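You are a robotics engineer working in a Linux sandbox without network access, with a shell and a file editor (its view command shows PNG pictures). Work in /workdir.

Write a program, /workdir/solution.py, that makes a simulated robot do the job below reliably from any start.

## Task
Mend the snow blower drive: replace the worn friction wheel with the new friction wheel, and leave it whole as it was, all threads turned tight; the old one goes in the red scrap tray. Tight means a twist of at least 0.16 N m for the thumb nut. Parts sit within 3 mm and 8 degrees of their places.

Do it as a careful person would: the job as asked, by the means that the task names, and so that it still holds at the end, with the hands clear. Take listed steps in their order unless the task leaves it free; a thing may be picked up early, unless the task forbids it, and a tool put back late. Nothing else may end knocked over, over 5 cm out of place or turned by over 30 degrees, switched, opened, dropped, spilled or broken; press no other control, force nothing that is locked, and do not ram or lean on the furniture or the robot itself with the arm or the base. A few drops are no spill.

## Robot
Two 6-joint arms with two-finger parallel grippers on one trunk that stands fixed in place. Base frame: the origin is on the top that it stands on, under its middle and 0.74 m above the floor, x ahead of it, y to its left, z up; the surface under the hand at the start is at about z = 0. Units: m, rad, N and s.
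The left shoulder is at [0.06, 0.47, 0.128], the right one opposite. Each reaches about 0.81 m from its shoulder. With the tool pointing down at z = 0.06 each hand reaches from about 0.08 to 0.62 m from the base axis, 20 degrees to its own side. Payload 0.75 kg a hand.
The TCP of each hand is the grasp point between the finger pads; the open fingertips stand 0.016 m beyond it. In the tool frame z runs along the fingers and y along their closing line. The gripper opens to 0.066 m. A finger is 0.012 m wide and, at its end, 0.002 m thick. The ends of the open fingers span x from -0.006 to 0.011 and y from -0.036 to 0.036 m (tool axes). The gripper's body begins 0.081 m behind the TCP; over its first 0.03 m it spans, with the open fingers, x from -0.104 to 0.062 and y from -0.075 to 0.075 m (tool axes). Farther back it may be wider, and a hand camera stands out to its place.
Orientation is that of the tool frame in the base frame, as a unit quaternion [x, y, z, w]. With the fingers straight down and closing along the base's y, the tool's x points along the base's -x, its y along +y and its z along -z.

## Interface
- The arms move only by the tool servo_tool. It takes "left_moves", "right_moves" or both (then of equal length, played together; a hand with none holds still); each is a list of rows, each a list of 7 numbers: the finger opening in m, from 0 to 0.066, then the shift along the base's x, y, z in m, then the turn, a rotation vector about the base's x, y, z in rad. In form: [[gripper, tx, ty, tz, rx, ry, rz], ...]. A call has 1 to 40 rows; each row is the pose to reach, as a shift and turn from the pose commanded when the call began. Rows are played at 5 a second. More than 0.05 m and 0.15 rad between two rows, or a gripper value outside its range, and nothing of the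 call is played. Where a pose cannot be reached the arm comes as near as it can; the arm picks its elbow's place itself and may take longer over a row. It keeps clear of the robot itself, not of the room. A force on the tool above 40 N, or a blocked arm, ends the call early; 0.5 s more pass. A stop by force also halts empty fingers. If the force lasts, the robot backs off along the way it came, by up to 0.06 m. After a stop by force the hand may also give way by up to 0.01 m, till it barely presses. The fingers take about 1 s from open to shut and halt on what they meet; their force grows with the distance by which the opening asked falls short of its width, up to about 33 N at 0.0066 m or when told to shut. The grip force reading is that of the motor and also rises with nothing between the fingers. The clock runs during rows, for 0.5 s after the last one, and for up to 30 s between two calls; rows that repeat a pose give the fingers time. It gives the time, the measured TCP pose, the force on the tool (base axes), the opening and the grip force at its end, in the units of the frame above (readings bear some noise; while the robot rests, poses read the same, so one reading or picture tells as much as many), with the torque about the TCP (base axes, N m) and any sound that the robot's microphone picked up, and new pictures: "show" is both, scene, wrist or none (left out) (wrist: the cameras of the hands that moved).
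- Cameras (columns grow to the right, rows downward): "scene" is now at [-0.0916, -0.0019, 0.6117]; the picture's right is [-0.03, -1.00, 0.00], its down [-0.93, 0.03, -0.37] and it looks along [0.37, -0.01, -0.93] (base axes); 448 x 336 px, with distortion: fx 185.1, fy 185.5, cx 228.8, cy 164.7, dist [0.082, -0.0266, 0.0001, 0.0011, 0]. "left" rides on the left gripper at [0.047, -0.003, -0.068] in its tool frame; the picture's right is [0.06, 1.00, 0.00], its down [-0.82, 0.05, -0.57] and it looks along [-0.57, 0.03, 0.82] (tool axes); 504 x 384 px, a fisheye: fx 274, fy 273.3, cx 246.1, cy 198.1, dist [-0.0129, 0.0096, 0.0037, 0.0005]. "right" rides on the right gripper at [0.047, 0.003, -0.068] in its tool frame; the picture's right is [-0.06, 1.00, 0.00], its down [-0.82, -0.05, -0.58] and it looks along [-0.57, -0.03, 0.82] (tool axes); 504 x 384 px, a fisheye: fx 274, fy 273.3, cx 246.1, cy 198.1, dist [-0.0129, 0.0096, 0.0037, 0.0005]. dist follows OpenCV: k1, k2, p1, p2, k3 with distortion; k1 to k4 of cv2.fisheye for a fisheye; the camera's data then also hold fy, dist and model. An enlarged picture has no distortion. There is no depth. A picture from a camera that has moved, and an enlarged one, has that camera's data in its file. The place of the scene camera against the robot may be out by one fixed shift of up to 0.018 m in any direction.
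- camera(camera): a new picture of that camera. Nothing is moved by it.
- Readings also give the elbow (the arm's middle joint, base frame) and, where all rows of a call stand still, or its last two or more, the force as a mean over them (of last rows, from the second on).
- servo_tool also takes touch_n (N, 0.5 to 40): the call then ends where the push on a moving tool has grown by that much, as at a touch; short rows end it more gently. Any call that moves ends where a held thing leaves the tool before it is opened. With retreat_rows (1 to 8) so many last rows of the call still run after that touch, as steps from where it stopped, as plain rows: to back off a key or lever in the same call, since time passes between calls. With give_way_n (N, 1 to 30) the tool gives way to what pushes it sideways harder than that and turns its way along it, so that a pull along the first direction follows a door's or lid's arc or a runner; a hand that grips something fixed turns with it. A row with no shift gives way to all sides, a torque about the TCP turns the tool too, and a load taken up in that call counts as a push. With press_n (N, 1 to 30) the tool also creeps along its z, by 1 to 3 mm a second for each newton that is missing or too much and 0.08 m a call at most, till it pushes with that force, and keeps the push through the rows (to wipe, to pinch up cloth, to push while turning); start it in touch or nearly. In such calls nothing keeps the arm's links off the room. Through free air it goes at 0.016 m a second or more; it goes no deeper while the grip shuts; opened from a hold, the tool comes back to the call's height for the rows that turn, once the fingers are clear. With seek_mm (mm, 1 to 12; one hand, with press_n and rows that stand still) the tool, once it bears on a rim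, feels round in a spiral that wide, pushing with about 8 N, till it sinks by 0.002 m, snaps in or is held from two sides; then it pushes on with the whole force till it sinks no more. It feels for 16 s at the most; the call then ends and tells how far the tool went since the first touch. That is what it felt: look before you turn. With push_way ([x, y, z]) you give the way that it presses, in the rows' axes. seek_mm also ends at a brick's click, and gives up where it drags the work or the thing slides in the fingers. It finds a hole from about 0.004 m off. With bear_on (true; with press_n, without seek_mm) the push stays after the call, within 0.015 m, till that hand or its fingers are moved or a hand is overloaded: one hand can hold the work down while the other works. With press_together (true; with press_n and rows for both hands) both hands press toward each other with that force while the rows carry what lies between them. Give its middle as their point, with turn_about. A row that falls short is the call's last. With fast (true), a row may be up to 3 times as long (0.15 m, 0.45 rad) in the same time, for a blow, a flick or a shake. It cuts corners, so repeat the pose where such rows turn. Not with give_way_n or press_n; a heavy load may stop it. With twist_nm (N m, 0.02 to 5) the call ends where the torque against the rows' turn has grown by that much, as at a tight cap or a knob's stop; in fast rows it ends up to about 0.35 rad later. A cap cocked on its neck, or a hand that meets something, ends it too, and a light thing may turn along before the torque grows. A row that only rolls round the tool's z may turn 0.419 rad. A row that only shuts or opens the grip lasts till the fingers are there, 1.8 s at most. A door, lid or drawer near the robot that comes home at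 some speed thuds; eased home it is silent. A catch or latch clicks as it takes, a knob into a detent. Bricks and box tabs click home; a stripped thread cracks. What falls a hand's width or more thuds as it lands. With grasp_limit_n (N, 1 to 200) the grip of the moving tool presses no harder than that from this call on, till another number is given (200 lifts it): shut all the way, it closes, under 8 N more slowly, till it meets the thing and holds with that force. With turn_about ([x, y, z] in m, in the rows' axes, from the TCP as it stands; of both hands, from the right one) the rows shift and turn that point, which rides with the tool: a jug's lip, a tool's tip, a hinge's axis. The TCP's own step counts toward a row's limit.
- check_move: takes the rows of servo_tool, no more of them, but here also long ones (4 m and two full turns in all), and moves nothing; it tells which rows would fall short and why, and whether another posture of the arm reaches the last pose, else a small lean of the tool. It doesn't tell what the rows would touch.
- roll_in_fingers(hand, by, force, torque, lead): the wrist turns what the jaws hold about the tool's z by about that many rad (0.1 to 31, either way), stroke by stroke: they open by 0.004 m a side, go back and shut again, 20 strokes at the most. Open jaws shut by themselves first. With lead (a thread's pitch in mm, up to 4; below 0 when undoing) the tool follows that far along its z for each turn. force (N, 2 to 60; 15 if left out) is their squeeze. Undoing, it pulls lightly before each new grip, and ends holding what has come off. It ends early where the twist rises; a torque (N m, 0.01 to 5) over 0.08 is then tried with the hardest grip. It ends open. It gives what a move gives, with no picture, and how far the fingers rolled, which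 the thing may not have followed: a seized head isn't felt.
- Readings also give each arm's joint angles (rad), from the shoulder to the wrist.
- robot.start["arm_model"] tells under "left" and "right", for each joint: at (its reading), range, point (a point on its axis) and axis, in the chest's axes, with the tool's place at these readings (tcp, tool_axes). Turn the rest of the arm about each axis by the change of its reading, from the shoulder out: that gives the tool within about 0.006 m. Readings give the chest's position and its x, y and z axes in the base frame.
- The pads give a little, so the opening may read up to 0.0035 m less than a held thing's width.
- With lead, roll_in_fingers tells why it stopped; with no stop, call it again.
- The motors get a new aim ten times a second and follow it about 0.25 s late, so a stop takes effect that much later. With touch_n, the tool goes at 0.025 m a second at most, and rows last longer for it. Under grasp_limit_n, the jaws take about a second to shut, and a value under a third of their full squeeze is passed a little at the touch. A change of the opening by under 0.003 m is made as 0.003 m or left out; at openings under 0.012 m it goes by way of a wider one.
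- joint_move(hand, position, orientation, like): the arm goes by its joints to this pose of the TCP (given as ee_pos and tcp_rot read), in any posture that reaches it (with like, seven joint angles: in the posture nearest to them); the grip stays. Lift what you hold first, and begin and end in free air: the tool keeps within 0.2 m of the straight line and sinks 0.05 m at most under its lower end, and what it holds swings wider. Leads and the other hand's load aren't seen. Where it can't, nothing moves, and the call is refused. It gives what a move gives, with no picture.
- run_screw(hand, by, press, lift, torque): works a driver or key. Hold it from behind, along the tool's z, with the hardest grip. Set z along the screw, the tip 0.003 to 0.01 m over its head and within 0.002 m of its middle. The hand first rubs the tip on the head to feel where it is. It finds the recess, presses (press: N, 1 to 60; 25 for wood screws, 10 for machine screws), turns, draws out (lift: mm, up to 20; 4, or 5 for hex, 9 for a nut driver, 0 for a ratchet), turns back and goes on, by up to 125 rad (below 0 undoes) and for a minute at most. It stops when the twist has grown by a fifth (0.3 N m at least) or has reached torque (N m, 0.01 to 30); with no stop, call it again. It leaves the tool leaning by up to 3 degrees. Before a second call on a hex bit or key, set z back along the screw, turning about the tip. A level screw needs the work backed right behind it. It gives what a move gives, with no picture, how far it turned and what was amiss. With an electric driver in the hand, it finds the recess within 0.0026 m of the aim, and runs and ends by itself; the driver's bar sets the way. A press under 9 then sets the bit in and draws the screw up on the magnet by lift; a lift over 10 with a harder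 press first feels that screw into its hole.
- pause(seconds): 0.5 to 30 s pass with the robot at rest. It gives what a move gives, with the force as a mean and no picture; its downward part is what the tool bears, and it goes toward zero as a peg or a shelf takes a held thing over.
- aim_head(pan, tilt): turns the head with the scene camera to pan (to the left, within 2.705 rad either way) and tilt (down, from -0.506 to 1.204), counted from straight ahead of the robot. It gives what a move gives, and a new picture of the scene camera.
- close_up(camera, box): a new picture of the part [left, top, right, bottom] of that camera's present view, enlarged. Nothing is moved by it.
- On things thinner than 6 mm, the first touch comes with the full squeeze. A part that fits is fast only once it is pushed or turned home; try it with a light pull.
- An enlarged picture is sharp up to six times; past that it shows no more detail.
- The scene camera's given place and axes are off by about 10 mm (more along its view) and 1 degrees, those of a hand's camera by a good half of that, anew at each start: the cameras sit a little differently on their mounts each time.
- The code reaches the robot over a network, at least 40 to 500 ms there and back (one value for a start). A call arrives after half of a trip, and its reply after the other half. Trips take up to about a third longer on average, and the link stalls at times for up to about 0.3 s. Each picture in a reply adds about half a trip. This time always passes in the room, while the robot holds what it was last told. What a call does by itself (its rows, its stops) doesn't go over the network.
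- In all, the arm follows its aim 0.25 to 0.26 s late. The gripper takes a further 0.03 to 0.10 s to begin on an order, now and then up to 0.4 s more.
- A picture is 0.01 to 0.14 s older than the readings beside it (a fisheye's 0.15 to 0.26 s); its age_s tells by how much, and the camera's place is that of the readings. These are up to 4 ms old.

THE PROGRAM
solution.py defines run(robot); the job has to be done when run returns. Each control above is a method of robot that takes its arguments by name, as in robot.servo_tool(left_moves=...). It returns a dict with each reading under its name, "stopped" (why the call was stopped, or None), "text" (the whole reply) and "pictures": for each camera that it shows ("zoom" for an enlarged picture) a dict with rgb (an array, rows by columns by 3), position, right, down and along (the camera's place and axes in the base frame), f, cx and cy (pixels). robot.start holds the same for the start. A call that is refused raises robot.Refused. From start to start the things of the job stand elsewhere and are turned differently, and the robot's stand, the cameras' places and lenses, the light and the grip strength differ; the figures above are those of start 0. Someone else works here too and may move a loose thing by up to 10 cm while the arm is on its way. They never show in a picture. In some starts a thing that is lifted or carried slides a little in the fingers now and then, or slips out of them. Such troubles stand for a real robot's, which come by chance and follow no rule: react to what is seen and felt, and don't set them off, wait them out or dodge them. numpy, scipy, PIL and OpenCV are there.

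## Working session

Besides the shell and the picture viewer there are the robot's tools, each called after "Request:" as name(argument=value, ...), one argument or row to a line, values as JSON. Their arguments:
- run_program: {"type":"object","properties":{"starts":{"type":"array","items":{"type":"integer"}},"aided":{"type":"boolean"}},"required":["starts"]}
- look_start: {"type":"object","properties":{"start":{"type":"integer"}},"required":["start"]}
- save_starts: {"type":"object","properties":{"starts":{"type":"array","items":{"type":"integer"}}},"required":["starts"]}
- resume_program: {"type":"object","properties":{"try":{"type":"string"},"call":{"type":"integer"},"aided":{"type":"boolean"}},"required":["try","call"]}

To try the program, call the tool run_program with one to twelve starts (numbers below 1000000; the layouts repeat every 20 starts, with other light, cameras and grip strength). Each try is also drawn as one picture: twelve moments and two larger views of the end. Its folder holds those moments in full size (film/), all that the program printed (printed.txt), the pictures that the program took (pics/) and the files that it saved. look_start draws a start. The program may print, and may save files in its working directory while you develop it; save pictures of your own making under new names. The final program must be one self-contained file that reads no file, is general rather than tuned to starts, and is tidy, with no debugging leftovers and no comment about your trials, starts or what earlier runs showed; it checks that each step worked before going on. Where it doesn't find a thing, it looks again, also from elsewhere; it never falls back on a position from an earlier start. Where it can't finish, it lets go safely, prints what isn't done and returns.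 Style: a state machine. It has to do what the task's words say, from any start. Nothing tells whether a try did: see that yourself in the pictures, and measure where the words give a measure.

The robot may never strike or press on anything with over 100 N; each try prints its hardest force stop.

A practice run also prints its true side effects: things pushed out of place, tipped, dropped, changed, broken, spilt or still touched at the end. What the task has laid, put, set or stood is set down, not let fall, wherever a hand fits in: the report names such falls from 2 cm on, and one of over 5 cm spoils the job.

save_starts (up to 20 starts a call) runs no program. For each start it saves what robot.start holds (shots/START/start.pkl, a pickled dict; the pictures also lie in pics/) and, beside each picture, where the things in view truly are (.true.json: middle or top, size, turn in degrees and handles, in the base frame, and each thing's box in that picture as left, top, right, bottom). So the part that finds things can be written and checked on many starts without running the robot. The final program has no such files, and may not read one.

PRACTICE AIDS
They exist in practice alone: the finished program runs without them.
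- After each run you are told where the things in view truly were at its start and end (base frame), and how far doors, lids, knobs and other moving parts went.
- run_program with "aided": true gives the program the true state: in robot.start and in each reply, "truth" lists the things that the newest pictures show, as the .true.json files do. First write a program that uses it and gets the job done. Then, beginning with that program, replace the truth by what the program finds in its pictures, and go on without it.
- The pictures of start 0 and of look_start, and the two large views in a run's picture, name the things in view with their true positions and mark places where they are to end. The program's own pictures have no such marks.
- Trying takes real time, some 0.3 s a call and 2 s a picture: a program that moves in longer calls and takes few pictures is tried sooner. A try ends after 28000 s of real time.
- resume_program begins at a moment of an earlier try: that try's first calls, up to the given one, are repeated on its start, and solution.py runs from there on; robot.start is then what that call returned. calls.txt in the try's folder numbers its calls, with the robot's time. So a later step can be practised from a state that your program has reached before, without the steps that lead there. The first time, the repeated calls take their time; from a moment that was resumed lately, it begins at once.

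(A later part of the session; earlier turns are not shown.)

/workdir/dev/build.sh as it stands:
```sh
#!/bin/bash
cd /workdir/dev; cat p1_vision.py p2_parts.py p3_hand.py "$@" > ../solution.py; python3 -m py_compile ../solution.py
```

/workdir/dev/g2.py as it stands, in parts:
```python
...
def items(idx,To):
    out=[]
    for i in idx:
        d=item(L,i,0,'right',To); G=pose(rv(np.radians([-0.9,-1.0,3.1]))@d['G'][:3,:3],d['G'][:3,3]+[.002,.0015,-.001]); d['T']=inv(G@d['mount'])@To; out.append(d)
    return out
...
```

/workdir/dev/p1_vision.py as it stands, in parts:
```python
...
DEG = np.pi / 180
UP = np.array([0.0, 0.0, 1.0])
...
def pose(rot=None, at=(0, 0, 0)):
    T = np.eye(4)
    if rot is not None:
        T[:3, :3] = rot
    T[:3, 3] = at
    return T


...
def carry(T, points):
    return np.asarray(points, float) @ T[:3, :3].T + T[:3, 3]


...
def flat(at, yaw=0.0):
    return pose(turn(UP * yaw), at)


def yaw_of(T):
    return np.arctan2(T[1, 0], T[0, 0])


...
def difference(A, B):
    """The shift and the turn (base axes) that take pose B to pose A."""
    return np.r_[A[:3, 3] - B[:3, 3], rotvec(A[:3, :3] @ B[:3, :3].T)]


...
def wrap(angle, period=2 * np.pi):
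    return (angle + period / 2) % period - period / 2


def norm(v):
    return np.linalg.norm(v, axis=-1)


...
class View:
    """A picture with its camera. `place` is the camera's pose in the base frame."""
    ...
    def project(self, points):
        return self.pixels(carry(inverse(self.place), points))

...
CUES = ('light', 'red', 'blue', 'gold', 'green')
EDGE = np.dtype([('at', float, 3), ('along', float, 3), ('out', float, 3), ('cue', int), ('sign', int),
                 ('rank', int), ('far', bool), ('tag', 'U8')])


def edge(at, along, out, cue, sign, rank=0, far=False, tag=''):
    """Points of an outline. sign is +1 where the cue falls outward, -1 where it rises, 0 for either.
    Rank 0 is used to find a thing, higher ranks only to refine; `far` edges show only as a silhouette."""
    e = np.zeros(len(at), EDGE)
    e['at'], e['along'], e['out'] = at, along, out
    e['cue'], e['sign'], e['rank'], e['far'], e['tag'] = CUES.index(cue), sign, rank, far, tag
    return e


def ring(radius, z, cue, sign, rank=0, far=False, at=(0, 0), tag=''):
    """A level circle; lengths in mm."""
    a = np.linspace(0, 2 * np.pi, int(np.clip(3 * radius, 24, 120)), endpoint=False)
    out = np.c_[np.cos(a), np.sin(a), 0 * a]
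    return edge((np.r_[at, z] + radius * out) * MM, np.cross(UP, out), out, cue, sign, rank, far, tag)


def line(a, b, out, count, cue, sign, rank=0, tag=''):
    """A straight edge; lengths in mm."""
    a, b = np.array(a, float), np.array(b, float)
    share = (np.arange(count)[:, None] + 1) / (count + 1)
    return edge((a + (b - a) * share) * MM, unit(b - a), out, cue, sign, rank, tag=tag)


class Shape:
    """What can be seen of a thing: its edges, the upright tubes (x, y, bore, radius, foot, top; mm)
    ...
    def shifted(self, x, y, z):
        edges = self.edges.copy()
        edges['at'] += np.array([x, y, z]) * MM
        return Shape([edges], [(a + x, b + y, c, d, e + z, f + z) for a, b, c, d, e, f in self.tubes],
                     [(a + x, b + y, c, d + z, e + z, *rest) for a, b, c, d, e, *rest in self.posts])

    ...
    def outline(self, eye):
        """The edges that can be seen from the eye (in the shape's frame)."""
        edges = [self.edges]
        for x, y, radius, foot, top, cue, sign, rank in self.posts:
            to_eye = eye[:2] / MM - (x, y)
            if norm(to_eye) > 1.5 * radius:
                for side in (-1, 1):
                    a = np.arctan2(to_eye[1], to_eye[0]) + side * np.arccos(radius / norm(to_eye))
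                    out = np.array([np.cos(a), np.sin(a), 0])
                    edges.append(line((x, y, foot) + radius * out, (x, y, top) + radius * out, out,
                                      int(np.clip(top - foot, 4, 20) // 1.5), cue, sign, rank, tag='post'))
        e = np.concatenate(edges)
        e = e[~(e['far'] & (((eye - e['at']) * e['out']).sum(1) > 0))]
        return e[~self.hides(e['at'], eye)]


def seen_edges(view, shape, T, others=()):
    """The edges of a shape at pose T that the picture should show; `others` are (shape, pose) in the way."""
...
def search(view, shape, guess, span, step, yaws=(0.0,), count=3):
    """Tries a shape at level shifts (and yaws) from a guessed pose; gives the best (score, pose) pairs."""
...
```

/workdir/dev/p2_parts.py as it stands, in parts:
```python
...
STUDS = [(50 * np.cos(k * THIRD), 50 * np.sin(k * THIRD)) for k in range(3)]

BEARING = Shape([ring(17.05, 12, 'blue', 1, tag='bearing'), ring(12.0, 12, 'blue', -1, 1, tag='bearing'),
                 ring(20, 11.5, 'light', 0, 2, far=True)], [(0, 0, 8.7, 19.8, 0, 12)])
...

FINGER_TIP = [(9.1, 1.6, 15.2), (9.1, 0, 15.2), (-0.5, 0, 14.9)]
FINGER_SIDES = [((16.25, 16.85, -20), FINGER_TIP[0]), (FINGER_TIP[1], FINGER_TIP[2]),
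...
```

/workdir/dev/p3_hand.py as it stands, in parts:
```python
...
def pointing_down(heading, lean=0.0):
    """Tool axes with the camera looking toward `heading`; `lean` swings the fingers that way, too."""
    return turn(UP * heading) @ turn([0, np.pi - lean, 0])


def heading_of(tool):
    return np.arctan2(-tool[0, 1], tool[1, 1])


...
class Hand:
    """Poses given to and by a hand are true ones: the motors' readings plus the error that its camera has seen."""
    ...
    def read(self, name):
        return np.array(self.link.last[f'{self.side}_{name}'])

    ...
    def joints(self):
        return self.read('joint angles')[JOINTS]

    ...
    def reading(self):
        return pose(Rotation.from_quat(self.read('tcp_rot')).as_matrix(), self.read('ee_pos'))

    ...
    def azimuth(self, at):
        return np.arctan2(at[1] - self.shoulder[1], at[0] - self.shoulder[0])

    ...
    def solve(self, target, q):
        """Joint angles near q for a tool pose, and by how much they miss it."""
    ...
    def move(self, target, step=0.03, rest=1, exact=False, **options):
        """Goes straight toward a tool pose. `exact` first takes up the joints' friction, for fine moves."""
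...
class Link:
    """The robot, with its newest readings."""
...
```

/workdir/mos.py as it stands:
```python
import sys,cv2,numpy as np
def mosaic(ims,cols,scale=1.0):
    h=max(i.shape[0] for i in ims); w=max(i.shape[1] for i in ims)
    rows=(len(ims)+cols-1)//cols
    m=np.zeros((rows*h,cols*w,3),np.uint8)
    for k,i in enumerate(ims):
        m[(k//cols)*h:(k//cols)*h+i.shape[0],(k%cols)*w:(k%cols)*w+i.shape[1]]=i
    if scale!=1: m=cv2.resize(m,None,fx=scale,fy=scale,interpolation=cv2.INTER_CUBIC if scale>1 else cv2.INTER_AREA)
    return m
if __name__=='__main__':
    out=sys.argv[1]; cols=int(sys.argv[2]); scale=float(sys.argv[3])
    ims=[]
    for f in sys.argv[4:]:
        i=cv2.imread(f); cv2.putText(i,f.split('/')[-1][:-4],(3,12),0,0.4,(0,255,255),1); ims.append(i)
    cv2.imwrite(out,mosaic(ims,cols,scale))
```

View /workdir/pics/m.png

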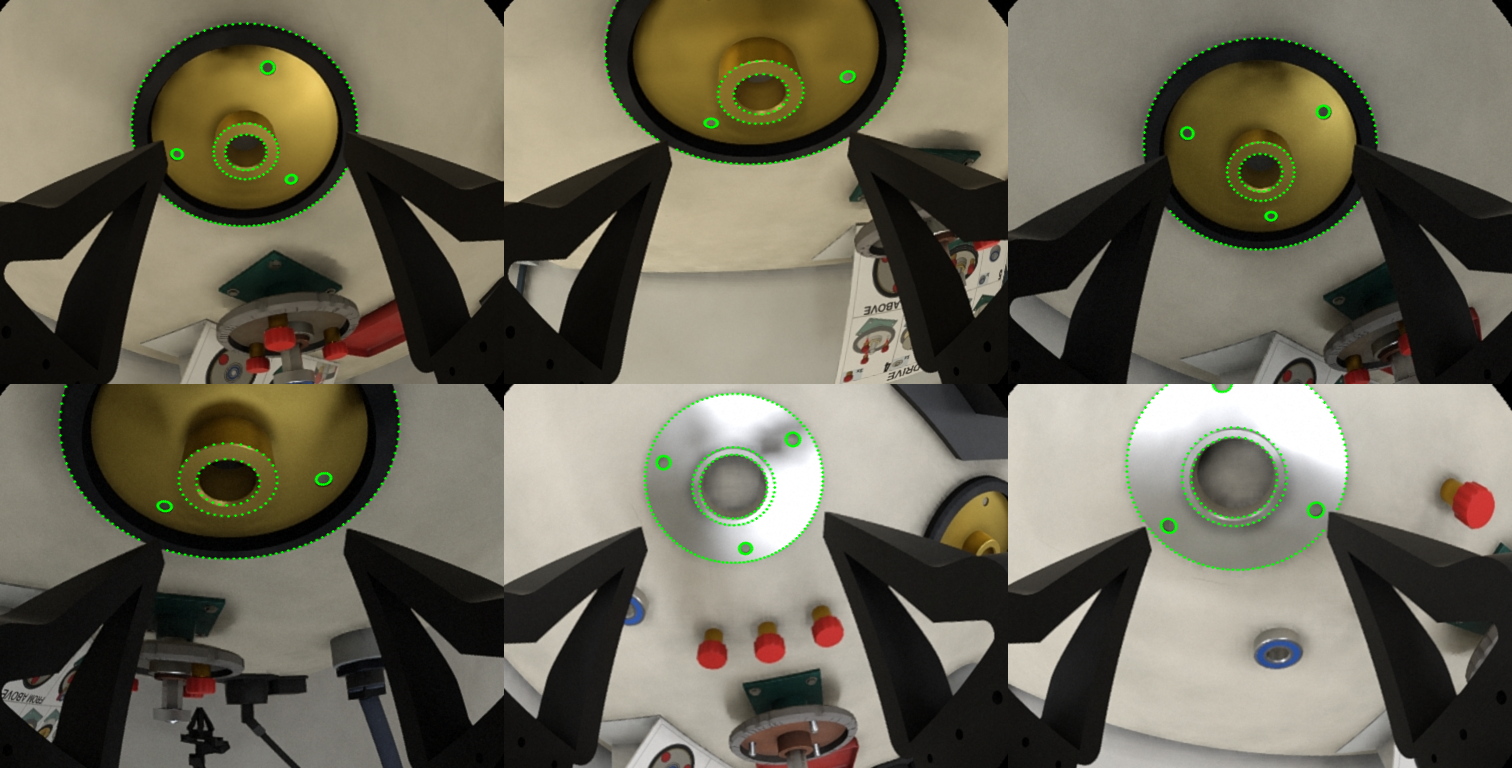

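```bash
cd /workdir/dev; cat > x3.py <<'EOF'
import time
def run(robot):
    link=Link(robot); h=Hand(link,'right')
    h.move(pose(pointing_down(0.9),[0.27,-0.12,0.18]))
    def chk(G):
        way=difference(G,h.reading)
        mid=difference(pose(pointing_down(h.azimuth(G[:3,3])+wrap(heading_of(G)-h.azimuth(G[:3,3]))/2),(G[:3,3]+h.reading[:3,3])/2+[0.03,0,0]),h.reading)
        return robot.check_move(right_moves=[[0.04,*mid],[0.04,*way]])
    t=time.time()
    for G in (pose(pointing_down(1.4),[0.13,-0.08,0.16]),pose(pointing_down(1.4),[0.25,-0.08,0.16]),pose(pointing_down(1.4),[0.3,0.15,0.16])):
        r=chk(G); print({k:v for k,v in r.items() if not k.startswith(('left','right_','chest'))})
    print(time.time()-t)
    for p in ([0.165,-0.007,0.09],[0.165,-0.093,0.09],[0.165,-0.007,0.15],[0.19,-0.05,0.07],[0.12,-0.12,0.03],[0.09,-0.17,0.025],[0.09,-0.17,0.16],[0.05,-0.2,0.03],[0.0,-0.2,0.03],[0.06,-0.27,0.025],[0.06,-0.31,0.025],[0.2,-0.47,0.02],[0.25,-0.47,0.02]):
        out=[]
        for d in range(-160,161,40):
            r=chk(pose(pointing_down(h.azimuth(p)+d*DEG),p)); s=r['text']
            out.append('%d:%s'%(h.azimuth(p)/DEG+d,'B' if 'body' in s else 'x' if 'short by' in s else '.'))
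        print(p,' '.join(out))
EOF
./build.sh x3.py
```

```text
(no output)
```

Request:
run_program(
  starts=[0],
)

```text
start 0: the program ran to its end; ended at 53 s after 121 calls; force stops 0; side effects: none; picture: runs/010_start0/film.png
truly, at the start (base frame, m): new friction wheel middle [0.067, -0.276, 0.012], turned 172.0 degrees; clamp plate middle [0.29, -0.1, 0.061], turned -90.0 degrees; thumb nut middle [0.34, -0.1, 0.073], turned -90.0 degrees; thumb nut middle [0.265, -0.057, 0.073], turned -90.0 degrees; thumb nut middle [0.265, -0.143, 0.073], turned -90.0 degrees; ball bearing middle [0.29, -0.1, 0.111], turned -90.0 degrees; worn friction wheel middle [0.29, -0.1, 0.062], turned -90.0 degrees; scrap top [0.28, 0.17, 0.004], turned -90.0 degrees; red scrap tray middle [0.28, 0.17, 0.013], turned -90.0 degrees; leaflet middle [0.534, 0.114, 0.133], turned -82.0 degrees
truly, at the end (base frame, m): new friction wheel middle [0.067, -0.276, 0.012], turned 172.0 degrees; clamp plate middle [0.29, -0.1, 0.061], turned -90.0 degrees; thumb nut middle [0.34, -0.1, 0.073], turned -90.0 degrees; thumb nut middle [0.265, -0.057, 0.073], turned -90.0 degrees; thumb nut middle [0.265, -0.143, 0.073], turned -90.0 degrees; ball bearing middle [0.29, -0.1, 0.111], turned -90.0 degrees; worn friction wheel middle [0.29, -0.1, 0.062], turned -90.0 degrees; scrap top [0.28, 0.17, 0.004], turned -90.0 degrees; red scrap tray middle [0.28, 0.17, 0.013], turned -90.0 degrees; leaflet middle [0.534, 0.114, 0.133], turned -82.0 degrees
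{'stopped': None, 'text': "right hand would fall short: row 2 (row 2: the arm would meet the robot's body; short by 0.02 m and 0.0 rad; no clear posture reaches the last pose from here; it does with the tool turned by [-0.157, 0.209, 0.0] rad about the base axes)", 'right hand would fall short': "row 2 (row 2: the arm would meet the robot's body; short by 0.02 m and 0.0 rad; no clear posture reaches the last pose from here; it does with the tool turned by [-0.157, 0.209, 0.0] rad about the base axes)", 'pictures': {}}
{'stopped': None, 'text': 'every row is in reach', 'every row is in reach': '', 'pictures': {}}
{'stopped': None, 'text': 'right hand would fall short: row 2 (row 2: the arm is stretched; short by 0.129 m and 0.087 rad; no clear posture reaches the last pose from here)', 'right hand would fall short': 'row 2 (row 2: the arm is stretched; short by 0.129 m and 0.087 rad; no clear posture reaches the last pose from here)', 'pictures': {}}
0.31224536895751953
[0.165, -0.007, 0.09] -82:B -42:B -2:B 37:B 77:B 117:. 157:. 197:. 237:x
[0.165, -0.093, 0.09] -85:. -45:. -5:. 34:. 74:. 114:. 154:. 194:. 234:x
[0.165, -0.007, 0.15] -82:B -42:B -2:B 37:B 77:. 117:. 157:. 197:. 237:x
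[0.19, -0.05, 0.07] -87:. -47:. -7:. 32:. 72:. 112:. 152:. 192:. 232:x
[0.12, -0.12, 0.03] -79:B -39:B 0:B 40:B 80:B 120:B 160:B 200:B 240:B
[0.09, -0.17, 0.025] -75:B -35:B 4:B 44:B 84:B 124:B 164:B 204:B 244:B
[0.09, -0.17, 0.16] -75:B -35:B 4:B 44:B 84:B 124:B 164:B 204:B 244:B
[0.05, -0.2, 0.03] -67:B -27:B 12:B 52:B 92:B 132:B 172:B 212:B 252:B
[0.0, -0.2, 0.03] -57:B -17:B 22:B 62:B 102:B 142:B 182:B 222:B 262:B
[0.06, -0.27, 0.025] -70:B -30:B 9:B 49:B 89:B 129:B 169:B 209:B 249:B
[0.06, -0.31, 0.025] -70:B -30:B 9:B 49:B 89:B 129:B 169:B 209:B 249:B
[0.2, -0.47, 0.02] -159:B -119:B -79:B -39:B 0:. 40:B 80:B 120:B 160:B
[0.25, -0.47, 0.02] -159:x -119:. -79:. -39:. 0:. 40:. 80:. 120:. 160:.
```

```bash
cd /workdir/dev; cat > x3.py <<'EOF'
import time
def run(robot):
    link=Link(robot); h=Hand(link,'right')
    print({k:v for k,v in robot.start['arm_model'].items() if k!='left'})
    h.move(pose(pointing_down(0.9),[0.24,-0.24,0.18]))
    def chk(G):
        way=difference(G,h.reading)
        return robot.check_move(right_moves=[[0.04,*way]])['text']
    for p in ([0.09,-0.17,0.025],[0.067,-0.276,0.025],[0.067,-0.276,0.15],[0.137,-0.295,0.025],[0.075,-0.027,0.06]):
        print(p,chk(pose(pointing_down(h.azimuth(p)),p))[28:])
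    for z in (0.025,0.16,0.3):
      print('z',z)
      for x in np.arange(0.2,-0.13,-0.03):
        out=[]
        for y in np.arange(0.0,-0.42,-0.03):
            p=[x,y,z]; s=chk(pose(pointing_down(h.azimuth(p)),p)); out.append('B' if 'body' in s else 'x' if 'short by' in s else '.')
        print('%5.2f'%x,' '.join(out))
EOF
./build.sh x3.py
```

```text
(no output)
```

Request:
run_program(
  starts=[0],
)

```text
start 0: the program ran to its end; ended at 213 s after 510 calls; force stops 0; side effects: none; picture: runs/011_start0/film.png
truly, at the start (base frame, m): new friction wheel middle [0.067, -0.276, 0.012], turned 172.0 degrees; clamp plate middle [0.29, -0.1, 0.061], turned -90.0 degrees; thumb nut middle [0.34, -0.1, 0.073], turned -90.0 degrees; thumb nut middle [0.265, -0.057, 0.073], turned -90.0 degrees; thumb nut middle [0.265, -0.143, 0.073], turned -90.0 degrees; ball bearing middle [0.29, -0.1, 0.111], turned -90.0 degrees; worn friction wheel middle [0.29, -0.1, 0.062], turned -90.0 degrees; scrap top [0.28, 0.17, 0.004], turned -90.0 degrees; red scrap tray middle [0.28, 0.17, 0.013], turned -90.0 degrees; leaflet middle [0.534, 0.114, 0.133], turned -82.0 degrees
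truly, at the end (base frame, m): new friction wheel middle [0.067, -0.276, 0.012], turned 172.0 degrees; clamp plate middle [0.29, -0.1, 0.061], turned -90.0 degrees; thumb nut middle [0.34, -0.1, 0.073], turned -90.0 degrees; thumb nut middle [0.265, -0.057, 0.073], turned -90.0 degrees; thumb nut middle [0.265, -0.143, 0.073], turned -90.0 degrees; ball bearing middle [0.29, -0.1, 0.111], turned -90.0 degrees; worn friction wheel middle [0.29, -0.1, 0.062], turned -90.0 degrees; scrap top [0.28, 0.17, 0.004], turned -90.0 degrees; red scrap tray middle [0.28, 0.17, 0.013], turned -90.0 degrees; leaflet middle [0.534, 0.114, 0.133], turned -82.0 degrees
], [-0.6003, 0.7997, 0.0], [0.7822, 0.5872, 0.2085], [-0.6001, 0.8, -0.0017], [-0.0128, -0.0117, -0.9999]], 'slides': [False, False, False, False, False, False, False], 'tcp': [0.3052, -0.2864, 0.1683], 'tool_axes': [[-0.9999, -0.0022, 0.012], [-0.0024, 0.9999, -0.0117], [-0.012, -0.0117, -0.9999]]}}
[0.09, -0.17, 0.025]  row 1 (row 1: the arm would meet the robot's body; short by 0.057 m and 0.157 rad; no clear posture reaches the last pose from here; it does with the tool turned by [0.017, 0.262, 0.0] rad about the base axes)
[0.067, -0.276, 0.025]  row 1 (row 1: the arm would meet the robot's body; short by 0.056 m and 0.14 rad; no clear posture reaches the last pose from here; it does with the tool turned by [0.0, 0.262, 0.0] rad about the base axes)
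[0.067, -0.276, 0.15]  row 1 (row 1: the arm would meet the robot's body; short by 0.043 m and 0.157 rad; no clear posture reaches the last pose from here; it does with the tool turned by [0.0, 0.262, 0.0] rad about the base axes)
[0.137, -0.295, 0.025] 
[0.075, -0.027, 0.06]  row 1 (row 1: the arm would meet the robot's body; short by 0.123 m and 0.262 rad; no clear posture reaches the last pose from here; it does with the tool turned by [0.017, 0.524, 0.017] rad about the base axes)
z 0.025
 0.20 . . . . . . . . . . . . . .
 0.17 . . . . . . . . . . . . . .
 0.14 B B B B B . . . . . . . B B
 0.11 B B B B B B B B B . . . B B
 0.08 B B B B B B B B B B B B B B
 0.05 B B B B B B B B B B B B B B
 0.02 B B B B B B B B B B B B B B
-0.01 B B B B B B B B B B B B B B
-0.04 B B B B B B B B B B B B B B
-0.07 B B B B B B B B B B B B B B
-0.10 B B B B B B B B B B B B B B
-0.13 B B B B B B B B B B B B B B
z 0.16
 0.20 . . . . . . . . . . . . . .
 0.17 . . . . . . . . . . . . . .
 0.14 B B B B B . . . . . . . . .
 0.11 B B B B B B B B B . . . . .
 0.08 B B B B B B B B B B B B B .
 0.05 B B B B B B B B B B B B B B
 0.02 B B B B B B B B B B B B B B
-0.01 B B B B B B B B B B B B B B
-0.04 B B B B B B B B B B B B B B
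-0.07 B B B B B B B B B B B B B B
-0.10 B B B B B B B B B B B B B B
-0.13 B B B B B B B B B B B B B B
z 0.3
 0.20 x . . . . . . . . . . . . .
 0.17 x . . . . . . . . . . . . .
 0.14 B B B B B . . . . . . . . .
 0.11 B B B B B B B B B . . . . .
 0.08 B B B B B B B B B B B B B .
 0.05 B B B B B B B B B B B B B B
 0.02 B B B B B B B B B B B B B B
-0.01 B B B B B B B B B B B B B B
-0.04 B B B B B B B B B B B B B B
-0.07 B B B B B B B B B B B B B B
-0.10 B B B B B B B B B B B B B B
-0.13 B B B B B B B B B B B B B B
```

```bash
cd /workdir/dev; cat > x3.py <<'EOF'
import time
def run(robot):
    link=Link(robot)
    for side,sg in (('right',1),('left',-1)):
        h=Hand(link,side); print(side,h.shoulder,h.hinges[0],h.axes[0],'tcp off roll axis',(h.tool_at_zero[:3,:3].T@(h.hinges[5]-h.tool_at_zero[:3,3])*1e3).round(1),h.tool_at_zero[:3,:3].T@h.axes[5],(h.tool_at_zero[:3,:3].T@(h.hinges[4]-h.tool_at_zero[:3,3])*1e3).round(1))
        h.move(pose(pointing_down(sg*0.6),[0.25,-sg*0.4,0.28]))
        def chk(G): return robot.check_move(**{side+'_moves':[[0.04,*difference(G,h.reading)]]})['text']
        def edge(f,a,b):
            for _ in range(8):
                m=(a+b)/2
                if 'short by' in chk(f(m)): b=m
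                else: a=m
            G=f(a); q=h.joints.copy(); q[0]=h.azimuth(G[:3,3]); q[5]=wrap(q[0]-heading_of(G)); q,e=h.solve(G,q); return round(a,4),q.round(3),round(e,4),chk(f(b))[36:75]
        for y,z,hd in ((-0.007,0.09,0),(-0.007,0.09,77),(-0.007,0.09,160),(-0.007,0.15,77),(-0.25,0.025,77),(-0.25,0.15,77)):
            print(y,z,hd,edge(lambda x:pose(pointing_down(sg*hd*DEG),[x,sg*y,z]),0.2,0.08))
        print('reach',edge(lambda x:pose(pointing_down(0),[x,-sg*0.47,0.15]),0.5,0.7))
        print('reach',edge(lambda x:pose(pointing_down(0),[x,-sg*0.47,0.02]),0.5,0.7))
        print('near',edge(lambda x:pose(pointing_down(0),[x,-sg*0.47,0.02]),0.3,0.1))
        print('near',edge(lambda x:pose(pointing_down(2.0),[x,-sg*0.47,0.02]),0.3,0.1))
        print('out',edge(lambda a:pose(pointing_down(-sg*a),[0.06+0.3*np.cos(a),-sg*(0.47+0.3*np.sin(a)),0.1]),0.5,2))
EOF
./build.sh x3.py
```

```text
(no output)
```

Request:
run_program(
  starts=[8,17],
)

```text
start 8: the program ran to its end; ended at 50 s after 200 calls; force stops 0; side effects: none; picture: runs/012_start8/film.png
truly, at the start (base frame, m): new friction wheel middle [0.335, -0.183, 0.012], turned -32.0 degrees; clamp plate middle [0.19, -0.05, 0.061], turned -90.0 degrees; thumb nut middle [0.24, -0.05, 0.073], turned -90.0 degrees; thumb nut middle [0.165, -0.007, 0.073], turned -90.0 degrees; thumb nut middle [0.165, -0.093, 0.073], turned -90.0 degrees; ball bearing middle [0.19, -0.05, 0.111], turned -90.0 degrees; worn friction wheel middle [0.19, -0.05, 0.062], turned -90.0 degrees; scrap top [0.18, 0.22, 0.004], turned -90.0 degrees; leaflet middle [0.425, 0.247, 0.133], turned -81.0 degrees; red scrap tray middle [0.18, 0.22, 0.013], turned -90.0 degrees
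truly, at the end (base frame, m): new friction wheel middle [0.335, -0.183, 0.012], turned -32.0 degrees; clamp plate middle [0.19, -0.05, 0.061], turned -90.0 degrees; thumb nut middle [0.24, -0.05, 0.073], turned -90.0 degrees; thumb nut middle [0.165, -0.007, 0.073], turned -90.0 degrees; thumb nut middle [0.165, -0.093, 0.073], turned -90.0 degrees; ball bearing middle [0.19, -0.05, 0.111], turned -90.0 degrees; worn friction wheel middle [0.19, -0.05, 0.062], turned -90.0 degrees; scrap top [0.18, 0.22, 0.004], turned -90.0 degrees; leaflet middle [0.425, 0.247, 0.133], turned -81.0 degrees; red scrap tray middle [0.18, 0.22, 0.013], turned -90.0 degrees
5.070e-01, -0.000e+00,  1.565e+00,
       -1.000e-03]), np.float64(0.0066), 'row 1: joint 2 at its end (1 is at the ')
near (0.1977, array([ 1.000e-03, -4.740e-01,  2.785e+00, -0.000e+00,  8.310e-01,
       -0.000e+00]), np.float64(0.0), "row 1: the arm would meet the robot's b")
near (0.2344, array([ 1.000e-03, -3.230e-01,  2.677e+00, -1.000e-03,  7.870e-01,
       -1.999e+00]), np.float64(0.0), "row 1: the arm would meet the robot's b")
out (1.1445, array([-1.145e+00, -9.500e-02,  2.123e+00, -0.000e+00,  1.114e+00,
       -1.000e-03]), np.float64(0.0), "row 1: the arm would meet the robot's b")
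left [0.0602 0.47   0.1279] [0.0602 0.47   0.0799] [ 0.  0. -1.] tcp off roll axis [  0.   -0.  -94.9] [-8.02062357e-04 -1.51983601e-05 -9.99999678e-01] [-1.000e-01 -0.000e+00 -1.997e+02]
-0.007 0.09 0 (0.1733, array([1.331e+00, 4.640e-01, 1.376e+00, 1.000e-03, 1.301e+00, 1.330e+00]), np.float64(0.0), "ow 1: the arm would meet the robot's bo")
-0.007 0.09 77 (0.1709, array([ 1.336,  0.462,  1.379, -0.   ,  1.301, -0.009]), np.float64(0.0), "ow 1: the arm would meet the robot's bo")
-0.007 0.09 160 (0.1677, array([ 1.343e+00,  4.590e-01,  1.384e+00, -1.000e-03,  1.298e+00,
        4.833e+00]), np.float64(0.0), "ow 1: the arm would meet the robot's bo")
-0.007 0.15 77 (0.1705, array([ 1.337,  0.422,  1.24 , -0.   ,  1.48 , -0.008]), np.float64(0.0), "ow 1: the arm would meet the robot's bo")
-0.25 0.025 77 (0.1119, array([ 1.34 , -0.161,  2.502, -0.   ,  0.801, -0.005]), np.float64(0.0), "ow 1: the arm would meet the robot's bo")
-0.25 0.15 77 (0.11, array([ 1.348, -0.407,  2.239, -0.   ,  1.311,  0.003]), np.float64(0.0), "ow 1: the arm would meet the robot's bo")
reach (0.6312, array([-0.000e+00,  1.011e+00,  1.840e-01, -0.000e+00,  1.948e+00,
       -1.000e-03]), np.float64(0.014), 'ow 1: the arm is stretched; short by 0.')
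reach (0.6664, array([-0.000e+00,  1.221e+00,  2.040e-01, -0.000e+00,  1.718e+00,
       -1.000e-03]), np.float64(0.0148), 'ow 1: joint 2 at its end (1 is at the s')
near (0.1977, array([-0.000e+00, -4.740e-01,  2.785e+00, -0.000e+00,  8.320e-01,
       -1.000e-03]), np.float64(0.0), "ow 1: the arm would meet the robot's bo")
near (0.2352, array([-0.000e+00, -3.190e-01,  2.673e+00,  1.000e-03,  7.870e-01,
       -4.285e+00]), np.float64(0.0), "ow 1: the arm would meet the robot's bo")
out (1.1387, array([-1.139e+00, -9.500e-02,  2.123e+00, -0.000e+00,  1.114e+00,
       -1.000e-03]), np.float64(0.0), "ow 1: the arm would meet the robot's bo")

start 17: the program ran to its end; ended at 57 s after 200 calls; force stops 0; side effects: none; picture: runs/012_start17/film.png
truly, at the start (base frame, m): new friction wheel middle [0.209, -0.265, 0.012], turned 104.0 degrees; clamp plate middle [0.19, -0.05, 0.061], turned -90.0 degrees; thumb nut middle [0.24, -0.05, 0.073], turned -90.0 degrees; thumb nut middle [0.165, -0.007, 0.073], turned -90.0 degrees; thumb nut middle [0.165, -0.093, 0.073], turned -90.0 degrees; ball bearing middle [0.19, -0.05, 0.111], turned -90.0 degrees; worn friction wheel middle [0.19, -0.05, 0.062], turned -90.0 degrees; scrap top [0.18, 0.22, 0.004], turned -90.0 degrees; leaflet middle [0.391, 0.236, 0.133], turned -91.0 degrees; red scrap tray middle [0.18, 0.22, 0.013], turned -90.0 degrees
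truly, at the end (base frame, m): new friction wheel middle [0.209, -0.265, 0.012], turned 104.0 degrees; clamp plate middle [0.19, -0.05, 0.061], turned -90.0 degrees; thumb nut middle [0.24, -0.05, 0.073], turned -90.0 degrees; thumb nut middle [0.165, -0.007, 0.073], turned -90.0 degrees; thumb nut middle [0.165, -0.093, 0.073], turned -90.0 degrees; ball bearing middle [0.19, -0.05, 0.111], turned -90.0 degrees; worn friction wheel middle [0.19, -0.05, 0.062], turned -90.0 degrees; scrap top [0.18, 0.22, 0.004], turned -90.0 degrees; leaflet middle [0.391, 0.236, 0.133], turned -91.0 degrees; red scrap tray middle [0.18, 0.22, 0.013], turned -90.0 degrees
each (0.6648, array([ 0.000e+00,  1.075e+00,  4.970e-01,  0.000e+00,  1.570e+00,
       -1.000e-03]), np.float64(0.0059), 'row 1: joint 2 at its end (1 is at the ')
near (0.1953, array([ 0.   , -0.484,  2.791,  0.   ,  0.835, -0.   ]), np.float64(0.0), "row 1: the arm would meet the robot's b")
near (0.232, array([ 1.000e-03, -3.300e-01,  2.683e+00, -1.000e-03,  7.890e-01,
       -1.999e+00]), np.float64(0.0), "row 1: the arm would meet the robot's b")
out (1.1504, array([-1.151e+00, -9.500e-02,  2.123e+00,  0.000e+00,  1.114e+00,
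       -1.000e-03]), np.float64(0.0), "row 1: the arm would meet the robot's b")
left [0.0601 0.4699 0.128 ] [0.0601 0.4699 0.08  ] [ 0.  0. -1.] tcp off roll axis [ -0.    0.  -94.9] [-7.7522597e-04 -9.2842995e-07 -9.9999970e-01] [  -0.     0.  -199.6]
-0.007 0.09 0 (0.1709, array([1.336e+00, 4.620e-01, 1.380e+00, 1.000e-03, 1.300e+00, 1.335e+00]), np.float64(0.0), "ow 1: the arm would meet the robot's bo")
-0.007 0.09 77 (0.1686, array([ 1.341,  0.46 ,  1.383,  0.   ,  1.299, -0.004]), np.float64(0.0), "ow 1: the arm would meet the robot's bo")
-0.007 0.09 160 (0.1658, array([ 1.347e+00,  4.580e-01,  1.387e+00, -1.000e-03,  1.297e+00,
        4.837e+00]), np.float64(0.0), "ow 1: the arm would meet the robot's bo")
-0.007 0.15 77 (0.1686, array([ 1.341,  0.421,  1.243,  0.   ,  1.478, -0.004]), np.float64(0.0), "ow 1: the arm would meet the robot's bo")
-0.25 0.025 77 (0.1086, array([ 1.354, -0.163,  2.505,  0.   ,  0.8  ,  0.009]), np.float64(0.0), "ow 1: the arm would meet the robot's bo")
-0.25 0.15 77 (0.1063, array([ 1.364, -0.41 ,  2.242,  0.   ,  1.311,  0.019]), np.float64(0.0), "ow 1: the arm would meet the robot's bo")
reach (0.6281, array([-0.000e+00,  9.800e-01,  2.420e-01, -0.000e+00,  1.921e+00,
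       -1.000e-03]), np.float64(0.0098), 'ow 1: the arm is stretched; short by 0.')
reach (0.6633, array([-0.000e+00,  1.084e+00,  4.800e-01,  0.000e+00,  1.579e+00,
       -1.000e-03]), np.float64(0.0045), 'ow 1: joint 2 at its end (1 is at the s')
near (0.193, array([-1.000e-03, -4.940e-01,  2.798e+00,  0.000e+00,  8.380e-01,
       -1.000e-03]), np.float64(0.0), "ow 1: the arm would meet the robot's bo")
near (0.232, array([-1.000e-03, -3.300e-01,  2.683e+00,  1.000e-03,  7.880e-01,
       -4.286e+00]), np.float64(0.0), "ow 1: the arm would meet the robot's bo")
out (1.1504, array([-1.151e+00, -9.400e-02,  2.123e+00,  0.000e+00,  1.113e+00,
       -1.000e-03]), np.float64(0.0), "ow 1: the arm would meet the robot's bo")
```

```bash
cd /workdir; cat runs/012_start8/printed.txt | cut -c1-170; head -4 runs/012_start17/printed.txt | cut -c1-170
```

```text
right [ 0.0602 -0.47    0.1279] [ 0.0602 -0.47    0.0799] [0. 0. 1.] tcp off roll axis [ -0.1   0.1 -94.9] [ 8.19199745e-04 -2.75304812e-05  9.99999664e-01] [-1.000e-01  
-0.007 0.09 0 (0.1733, array([1.331e+00, 4.640e-01, 1.377e+00, 1.000e-03, 1.301e+00, 1.330e+00]), np.float64(0.0), "row 1: the arm would meet the robot's b")
-0.007 0.09 77 (0.1714, array([ 1.335,  0.463,  1.379, -0.   ,  1.301, -0.009]), np.float64(0.0), "row 1: the arm would meet the robot's b")
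-0.007 0.09 160 (0.1686, array([ 1.341e+00,  4.600e-01,  1.383e+00, -1.000e-03,  1.299e+00,
       -1.452e+00]), np.float64(0.0), "row 1: the arm would meet the robot's b")
-0.007 0.15 77 (0.1705, array([ 1.337,  0.422,  1.24 , -0.   ,  1.48 , -0.008]), np.float64(0.0), "row 1: the arm would meet the robot's b")
-0.25 0.025 77 (0.1109, array([ 1.345, -0.161,  2.503, -0.   ,  0.801, -0.   ]), np.float64(0.0), "row 1: the arm would meet the robot's b")
-0.25 0.15 77 (0.1105, array([ 1.347e+00, -4.070e-01,  2.238e+00, -0.000e+00,  1.311e+00,
        2.000e-03]), np.float64(0.0), "row 1: the arm would meet the robot's b")
reach (0.6305, array([ 0.000e+00,  1.016e+00,  1.720e-01, -0.000e+00,  1.955e+00,
       -1.000e-03]), np.float64(0.0133), 'row 1: the arm is stretched; short by 0')
reach (0.6656, array([ 0.000e+00,  1.070e+00,  5.070e-01, -0.000e+00,  1.565e+00,
       -1.000e-03]), np.float64(0.0066), 'row 1: joint 2 at its end (1 is at the ')
near (0.1977, array([ 1.000e-03, -4.740e-01,  2.785e+00, -0.000e+00,  8.310e-01,
       -0.000e+00]), np.float64(0.0), "row 1: the arm would meet the robot's b")
near (0.2344, array([ 1.000e-03, -3.230e-01,  2.677e+00, -1.000e-03,  7.870e-01,
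       -1.999e+00]), np.float64(0.0), "row 1: the arm would meet the robot's b")
out (1.1445, array([-1.145e+00, -9.500e-02,  2.123e+00, -0.000e+00,  1.114e+00,
       -1.000e-03]), np.float64(0.0), "row 1: the arm would meet the robot's b")
left [0.0602 0.47   0.1279] [0.0602 0.47   0.0799] [ 0.  0. -1.] tcp off roll axis [  0.   -0.  -94.9] [-8.02062357e-04 -1.51983601e-05 -9.99999678e-01] [-1.000e-01 -0.00
-0.007 0.09 0 (0.1733, array([1.331e+00, 4.640e-01, 1.376e+00, 1.000e-03, 1.301e+00, 1.330e+00]), np.float64(0.0), "ow 1: the arm would meet the robot's bo")
-0.007 0.09 77 (0.1709, array([ 1.336,  0.462,  1.379, -0.   ,  1.301, -0.009]), np.float64(0.0), "ow 1: the arm would meet the robot's bo")
-0.007 0.09 160 (0.1677, array([ 1.343e+00,  4.590e-01,  1.384e+00, -1.000e-03,  1.298e+00,
        4.833e+00]), np.float64(0.0), "ow 1: the arm would meet the robot's bo")
-0.007 0.15 77 (0.1705, array([ 1.337,  0.422,  1.24 , -0.   ,  1.48 , -0.008]), np.float64(0.0), "ow 1: the arm would meet the robot's bo")
-0.25 0.025 77 (0.1119, array([ 1.34 , -0.161,  2.502, -0.   ,  0.801, -0.005]), np.float64(0.0), "ow 1: the arm would meet the robot's bo")
-0.25 0.15 77 (0.11, array([ 1.348, -0.407,  2.239, -0.   ,  1.311,  0.003]), np.float64(0.0), "ow 1: the arm would meet the robot's bo")
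reach (0.6312, array([-0.000e+00,  1.011e+00,  1.840e-01, -0.000e+00,  1.948e+00,
       -1.000e-03]), np.float64(0.014), 'ow 1: the arm is stretched; short by 0.')
reach (0.6664, array([-0.000e+00,  1.221e+00,  2.040e-01, -0.000e+00,  1.718e+00,
       -1.000e-03]), np.float64(0.0148), 'ow 1: joint 2 at its end (1 is at the s')
near (0.1977, array([-0.000e+00, -4.740e-01,  2.785e+00, -0.000e+00,  8.320e-01,
       -1.000e-03]), np.float64(0.0), "ow 1: the arm would meet the robot's bo")
near (0.2352, array([-0.000e+00, -3.190e-01,  2.673e+00,  1.000e-03,  7.870e-01,
       -4.285e+00]), np.float64(0.0), "ow 1: the arm would meet the robot's bo")
out (1.1387, array([-1.139e+00, -9.500e-02,  2.123e+00, -0.000e+00,  1.114e+00,
       -1.000e-03]), np.float64(0.0), "ow 1: the arm would meet the robot's bo")
right [ 0.0601 -0.4701  0.128 ] [ 0.0601 -0.4701  0.08  ] [0. 0. 1.] tcp off roll axis [ -0.   0. -95.] [7.71999389e-04 2.33674659e-05 9.99999702e-01] [  -0.2   -0.  -199
-0.007 0.09 0 (0.1728, array([1.332e+00, 4.640e-01, 1.377e+00, 1.000e-03, 1.301e+00, 1.331e+00]), np.float64(0.0), "row 1: the arm would meet the robot's b")
-0.007 0.09 77 (0.17, array([ 1.338,  0.462,  1.38 ,  0.   ,  1.301, -0.007]), np.float64(0.0), "row 1: the arm would meet the robot's b")
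-0.007 0.09 160 (0.1658, array([ 1.347e+00,  4.580e-01,  1.386e+00, -1.000e-03,  1.298e+00,
```

```bash
cd /workdir/dev; python3 - <<'EOF'
s=open('p1_vision.py').read()
s=s.replace("('rank', int), ('far', bool), ('tag', 'U8')])","('rank', int), ('side', int), ('tag', 'U8')])\nNEAR, FAR = 1, -1")
s=s.replace("def edge(at, along, out, cue, sign, rank=0, far=False, tag=''):","def edge(at, along, out, cue, sign, rank=0, side=0, tag=''):")
s=s.replace("`far` edges show only as a silhouette.","some edges show only on one side.")
s=s.replace("e['rank'], e['far'], e['tag'] = CUES.index(cue), sign, rank, far, tag","e['rank'], e['side'], e['tag'] = CUES.index(cue), sign, rank, side, tag")
s=s.replace("rank=0, far=False, at=(0, 0), tag=''):","rank=0, side=0, at=(0, 0), tag=''):").replace("cue, sign, rank, far, tag)","cue, sign, rank, side, tag)")
s=s.replace("e = e[~(e['far'] & (((eye - e['at']) * e['out']).sum(1) > 0))]","e = e[e['side'] * ((eye - e['at']) * e['out']).sum(1) >= 0]")
open('p1_vision.py','w').write(s)
s=open('p2_parts.py').read()
a=s.index('BEARING = '); b=s.index('FINGER_TIP = ')
s=s[:a]+'''WHEEL_BODY = [(0, 0, 11.5, 20, 0, 24), (0, 0, 11.5, 64, 0, 3), (0, 0, 63.6, 75, 0, 13.5)]

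BEARING = Shape([ring(17.05, 12, 'blue', 1, tag='bearing'), ring(12.0, 12, 'blue', -1, 1, tag='bearing'),
                 ring(20, 11.5, 'light', 0, 2, FAR)], [(0, 0, 8.7, 19.8, 0, 12)])
NUT = Shape([ring(12.85, 31.6, 'red', 1, 0, FAR, tag='nut'), ring(12.85, 19.9, 'red', 1, tag='nut'),
             ring(8, 0.3, 'gold', 1, 1, NEAR, tag='foot')],
            [(0, 0, 0, 12.85, 19.9, 32), (0, 0, 0, 8, 0, 20)],
            [(0, 0, 13, 20, 31, 'red', 1, 1), (0, 0, 8, 0, 20, 'gold', 1, 1)])
PLATE = Shape([ring(61.5, 3, 'light', 0, tag='plate'), ring(25.6, 15.5, 'light', 0, 2),
               ring(21.5, 15.5, 'light', 0, 2),
               *(ring(4.4, 3, 'light', 0, 1, at=at, tag='hole') for at in STUDS)],
              [(0, 0, 21, 61.5, 0, 3), (0, 0, 21, 25.6, 0, 15.5)])
WORN = Shape([ring(63.6, 3, 'red', 1, tag='worn'), ring(63.5, 13.4, 'red', 1, 0, NEAR, tag='worn'),
              ring(63.4, 13.4, 'light', -1, 2, FAR), ring(73.9, 13.4, 'light', 0, 2, FAR),
              ring(20, 23.3, 'light', 0, 2), ring(11.8, 23.3, 'light', 0, 2)], WHEEL_BODY)
NEW = Shape([ring(63.6, 3, 'gold', 1, tag='new'), ring(63.5, 13.4, 'gold', 1, 0, NEAR, tag='new'),
             ring(75.3, 13.3, 'light', -1, 0, FAR, tag='tyre'), ring(75.6, 1, 'light', -1, 0, NEAR, tag='tyre'),
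             ring(19.9, 23.9, 'light', 0, 2), ring(12.3, 23.9, 'light', 0, 2),
             *(ring(4, 3, 'gold', -1, 1, at=at, tag='hole') for at in STUDS)], WHEEL_BODY)
CLAMPED_PLATE = Shape([ring(61.5, 3, 'light', 1, tag='plate'), ring(25.6, 15.5, 'light', 0, 2)], PLATE.tubes)
SHAFT = Shape([ring(6.95, 119.3, 'light', 0, 2, tag='shaft'),
               *(ring(3, 69.6, 'light', 0, 2, at=at, tag='stud') for at in STUDS)],
              [(0, 0, 0, 8.5, 50, 118), (0, 0, 0, 10.5, 50, 105), (0, 0, 0, 59.6, 44, 50)])
FLANGE = Shape([ring(59.6, 50, 'light', 0, tag='flange')])
SIDES = [np.array(v) for v in ((1, 0, 0), (0, 1, 0), (-1, 0, 0), (0, -1, 0))]
TRAY = Shape([line(95 * (out - along) + z * UP, 95 * (out + along) + z * UP, out, 24, 'red', 1, side=side)
              for out, along in zip(SIDES, SIDES[1:] + SIDES[:1]) for z, side in ((25, FAR), (1, NEAR))])

'''+s[b:]
open('p2_parts.py','w').write(s)
s=open('p1_vision.py').read()
s=s.replace("def line(a, b, out, count, cue, sign, rank=0, tag=''):","def line(a, b, out, count, cue, sign, rank=0, side=0, tag=''):").replace("out, cue, sign, rank, tag=tag)","out, cue, sign, rank, side, tag)")
open('p1_vision.py','w').write(s)
EOF
cat > lib.py <<'EOF'
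import sys,pickle,json,glob,time; sys.path.insert(0,'/workdir'); sys.path.insert(0,'/workdir/dev')
from mos import mosaic
for _f in ('p1_vision.py','p2_parts.py','p3_hand.py'): exec(compile(open('/workdir/dev/'+_f).read(),_f,'exec'))
np.set_printoptions(precision=4,suppress=True,linewidth=170)
def load(run,start="*"): return pickle.load(open(glob.glob(f'/workdir/runs/{run:03d}_start{start}/log.pkl')[0],'rb'))
def shot(k):
    s=pickle.load(open(f'/workdir/shots/{k}/start.pkl','rb')); T={}
    for t in json.load(open(f'/workdir/shots/{k}/pics/000_scene.true.json'))['things']: T[t['name']]=t
    return s,T
def draw(view,fit=None,shape=None,T=None,im=None):
    im=view.rgb[...,::-1].copy() if im is None else im
    if fit is not None: e,hit,T=fit.edges,fit.hit,fit.pose
    else: e=seen_edges(view,shape,T); hit=np.ones(len(e),bool)
    for u,h in zip(view.project(carry(T,e['at'])),hit): cv2.circle(im,tuple(np.round(u*16).astype(int)),10,(0,255,0) if h else (255,0,255),-1,cv2.LINE_AA,4)
    return im
def save(ims,cols,scale=1): cv2.imwrite('/workdir/pics/m.png',mosaic(ims,cols,scale))
U6=np.array([1e3,1e3,1e3,57.3,57.3,57.3])
EOF
cat > t1.py <<'EOF'
from lib import *
DRIVE=SHAFT+WORN.shifted(0,0,50)+CLAMPED_PLATE.shifted(0,0,53)+BEARING.shifted(0,0,105)
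for at in STUDS: DRIVE=DRIVE+NUT.shifted(*at,56)
for k in range(20):
    s,T=shot(k); v=View(s['pictures']['scene']); out=[]
    for name,shape,step,yaws in (('ball bearing',DRIVE,0.004,np.arange(0,120,15)*DEG),('new friction wheel',NEW,0.006,[0]),('red scrap tray',TRAY,0.01,np.arange(0,90,10)*DEG)):
        t=time.time(); c=np.array(T[name]['centre'][:2])
        b=search(v,shape,flat((0.25,0,0)),0.42,step,yaws)
        out.append(' '.join('%.2f(%d)'%(sc,norm(P[:2,3]-c)*1e3) for sc,P in b)+' y%d %.1fs'%(yaw_of(b[0][1])/DEG,time.time()-t))
    print(k,' | '.join(out))
EOF
python3 t1.py
```

```text
0 0.52(11) 0.27(287) 0.22(41) y0 4.7s | 0.88(2) 0.37(622) 0.27(542) y0 0.2s | 0.96(0) 0.44(41) 0.40(39) y0 0.6s
1 0.49(4) 0.22(56) 0.20(56) y0 4.9s | 0.87(14) 0.31(290) 0.30(538) y0 0.2s | 0.84(22) 0.46(22) 0.38(60) y0 0.6s
2 0.48(14) 0.22(43) 0.21(68) y0 5.2s | 0.82(20) 0.31(399) 0.26(257) y0 0.2s | 0.99(22) 0.45(31) 0.43(22) y0 0.6s
3 0.51(27) 0.24(48) 0.21(36) y0 4.8s | 0.93(17) 0.36(169) 0.31(463) y0 0.2s | 0.90(19) 0.46(59) 0.44(20) y0 0.6s
4 0.61(18) 0.25(52) 0.25(261) y0 5.0s | 0.91(17) 0.29(562) 0.19(416) y0 0.2s | 1.00(14) 0.46(31) 0.44(31) y0 0.6s
5 0.52(30) 0.19(38) 0.19(210) y0 4.8s | 1.00(22) 0.41(259) 0.28(607) y0 0.2s | 0.77(50) 0.40(58) 0.39(70) y0 0.6s
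6 0.57(10) 0.28(195) 0.25(49) y0 5.1s | 0.83(9) 0.31(608) 0.26(469) y0 0.2s | 1.00(10) 0.44(41) 0.44(50) y0 0.6s
7 0.58(23) 0.24(46) 0.21(257) y0 5.4s | 0.92(22) 0.31(642) 0.26(503) y0 0.2s | 1.00(22) 0.46(36) 0.45(60) y0 0.7s
8 0.54(25) 0.26(34) 0.24(54) y0 5.3s | 0.83(29) 0.35(206) 0.24(483) y0 0.3s | 0.96(19) 0.43(59) 0.42(30) y0 0.6s
9 0.49(34) 0.21(34) 0.20(58) y0 5.1s | 0.91(32) 0.29(364) 0.23(567) y0 0.3s | 0.97(31) 0.44(70) 0.41(14) y0 0.7s
10 0.55(8) 0.25(49) 0.23(270) y0 5.1s | 0.90(13) 0.29(679) 0.28(305) y0 0.3s | 0.98(0) 0.44(39) 0.43(40) y0 0.8s
11 0.60(18) 0.24(351) 0.24(62) y0 5.3s | 0.84(23) 0.22(338) 0.21(753) y0 0.2s | 0.95(22) 0.46(53) 0.41(22) y0 0.7s
12 0.47(29) 0.19(300) 0.18(30) y0 5.1s | 0.86(29) 0.38(208) 0.21(223) y0 0.2s | 0.85(19) 0.44(59) 0.39(20) y0 0.6s
13 0.55(15) 0.24(67) 0.19(14) y0 5.5s | 0.99(10) 0.31(280) 0.25(533) y0 0.2s | 0.90(28) 0.47(28) 0.40(82) y0 0.7s
14 0.62(13) 0.25(205) 0.25(7) y0 5.4s | 0.88(2) 0.28(527) 0.26(230) y0 0.3s | 0.95(14) 0.47(50) 0.41(31) y0 0.6s
15 0.52(14) 0.25(354) 0.22(44) y0 4.9s | 0.81(8) 0.25(408) 0.19(530) y0 0.2s | 1.00(10) 0.43(41) 0.43(50) y0 0.6s
16 0.61(14) 0.29(38) 0.28(62) y0 4.8s | 0.92(18) 0.28(661) 0.24(525) y0 0.2s | 1.00(9) 0.44(49) 0.44(41) y0 0.6s
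17 0.56(12) 0.27(49) 0.25(64) y0 5.0s | 0.87(15) 0.25(562) 0.24(507) y0 0.2s | 1.00(14) 0.45(31) 0.44(50) y0 0.7s
18 0.57(21) 0.24(59) 0.23(75) y0 5.1s | 0.98(26) 0.35(314) 0.20(727) y0 0.2s | 0.94(28) 0.43(28) 0.41(63) y0 0.6s
19 0.55(18) 0.28(175) 0.27(63) y0 4.9s | 0.84(19) 0.31(546) 0.23(445) y0 0.2s | 0.97(20) 0.45(44) 0.41(60) y0 0.6s
```

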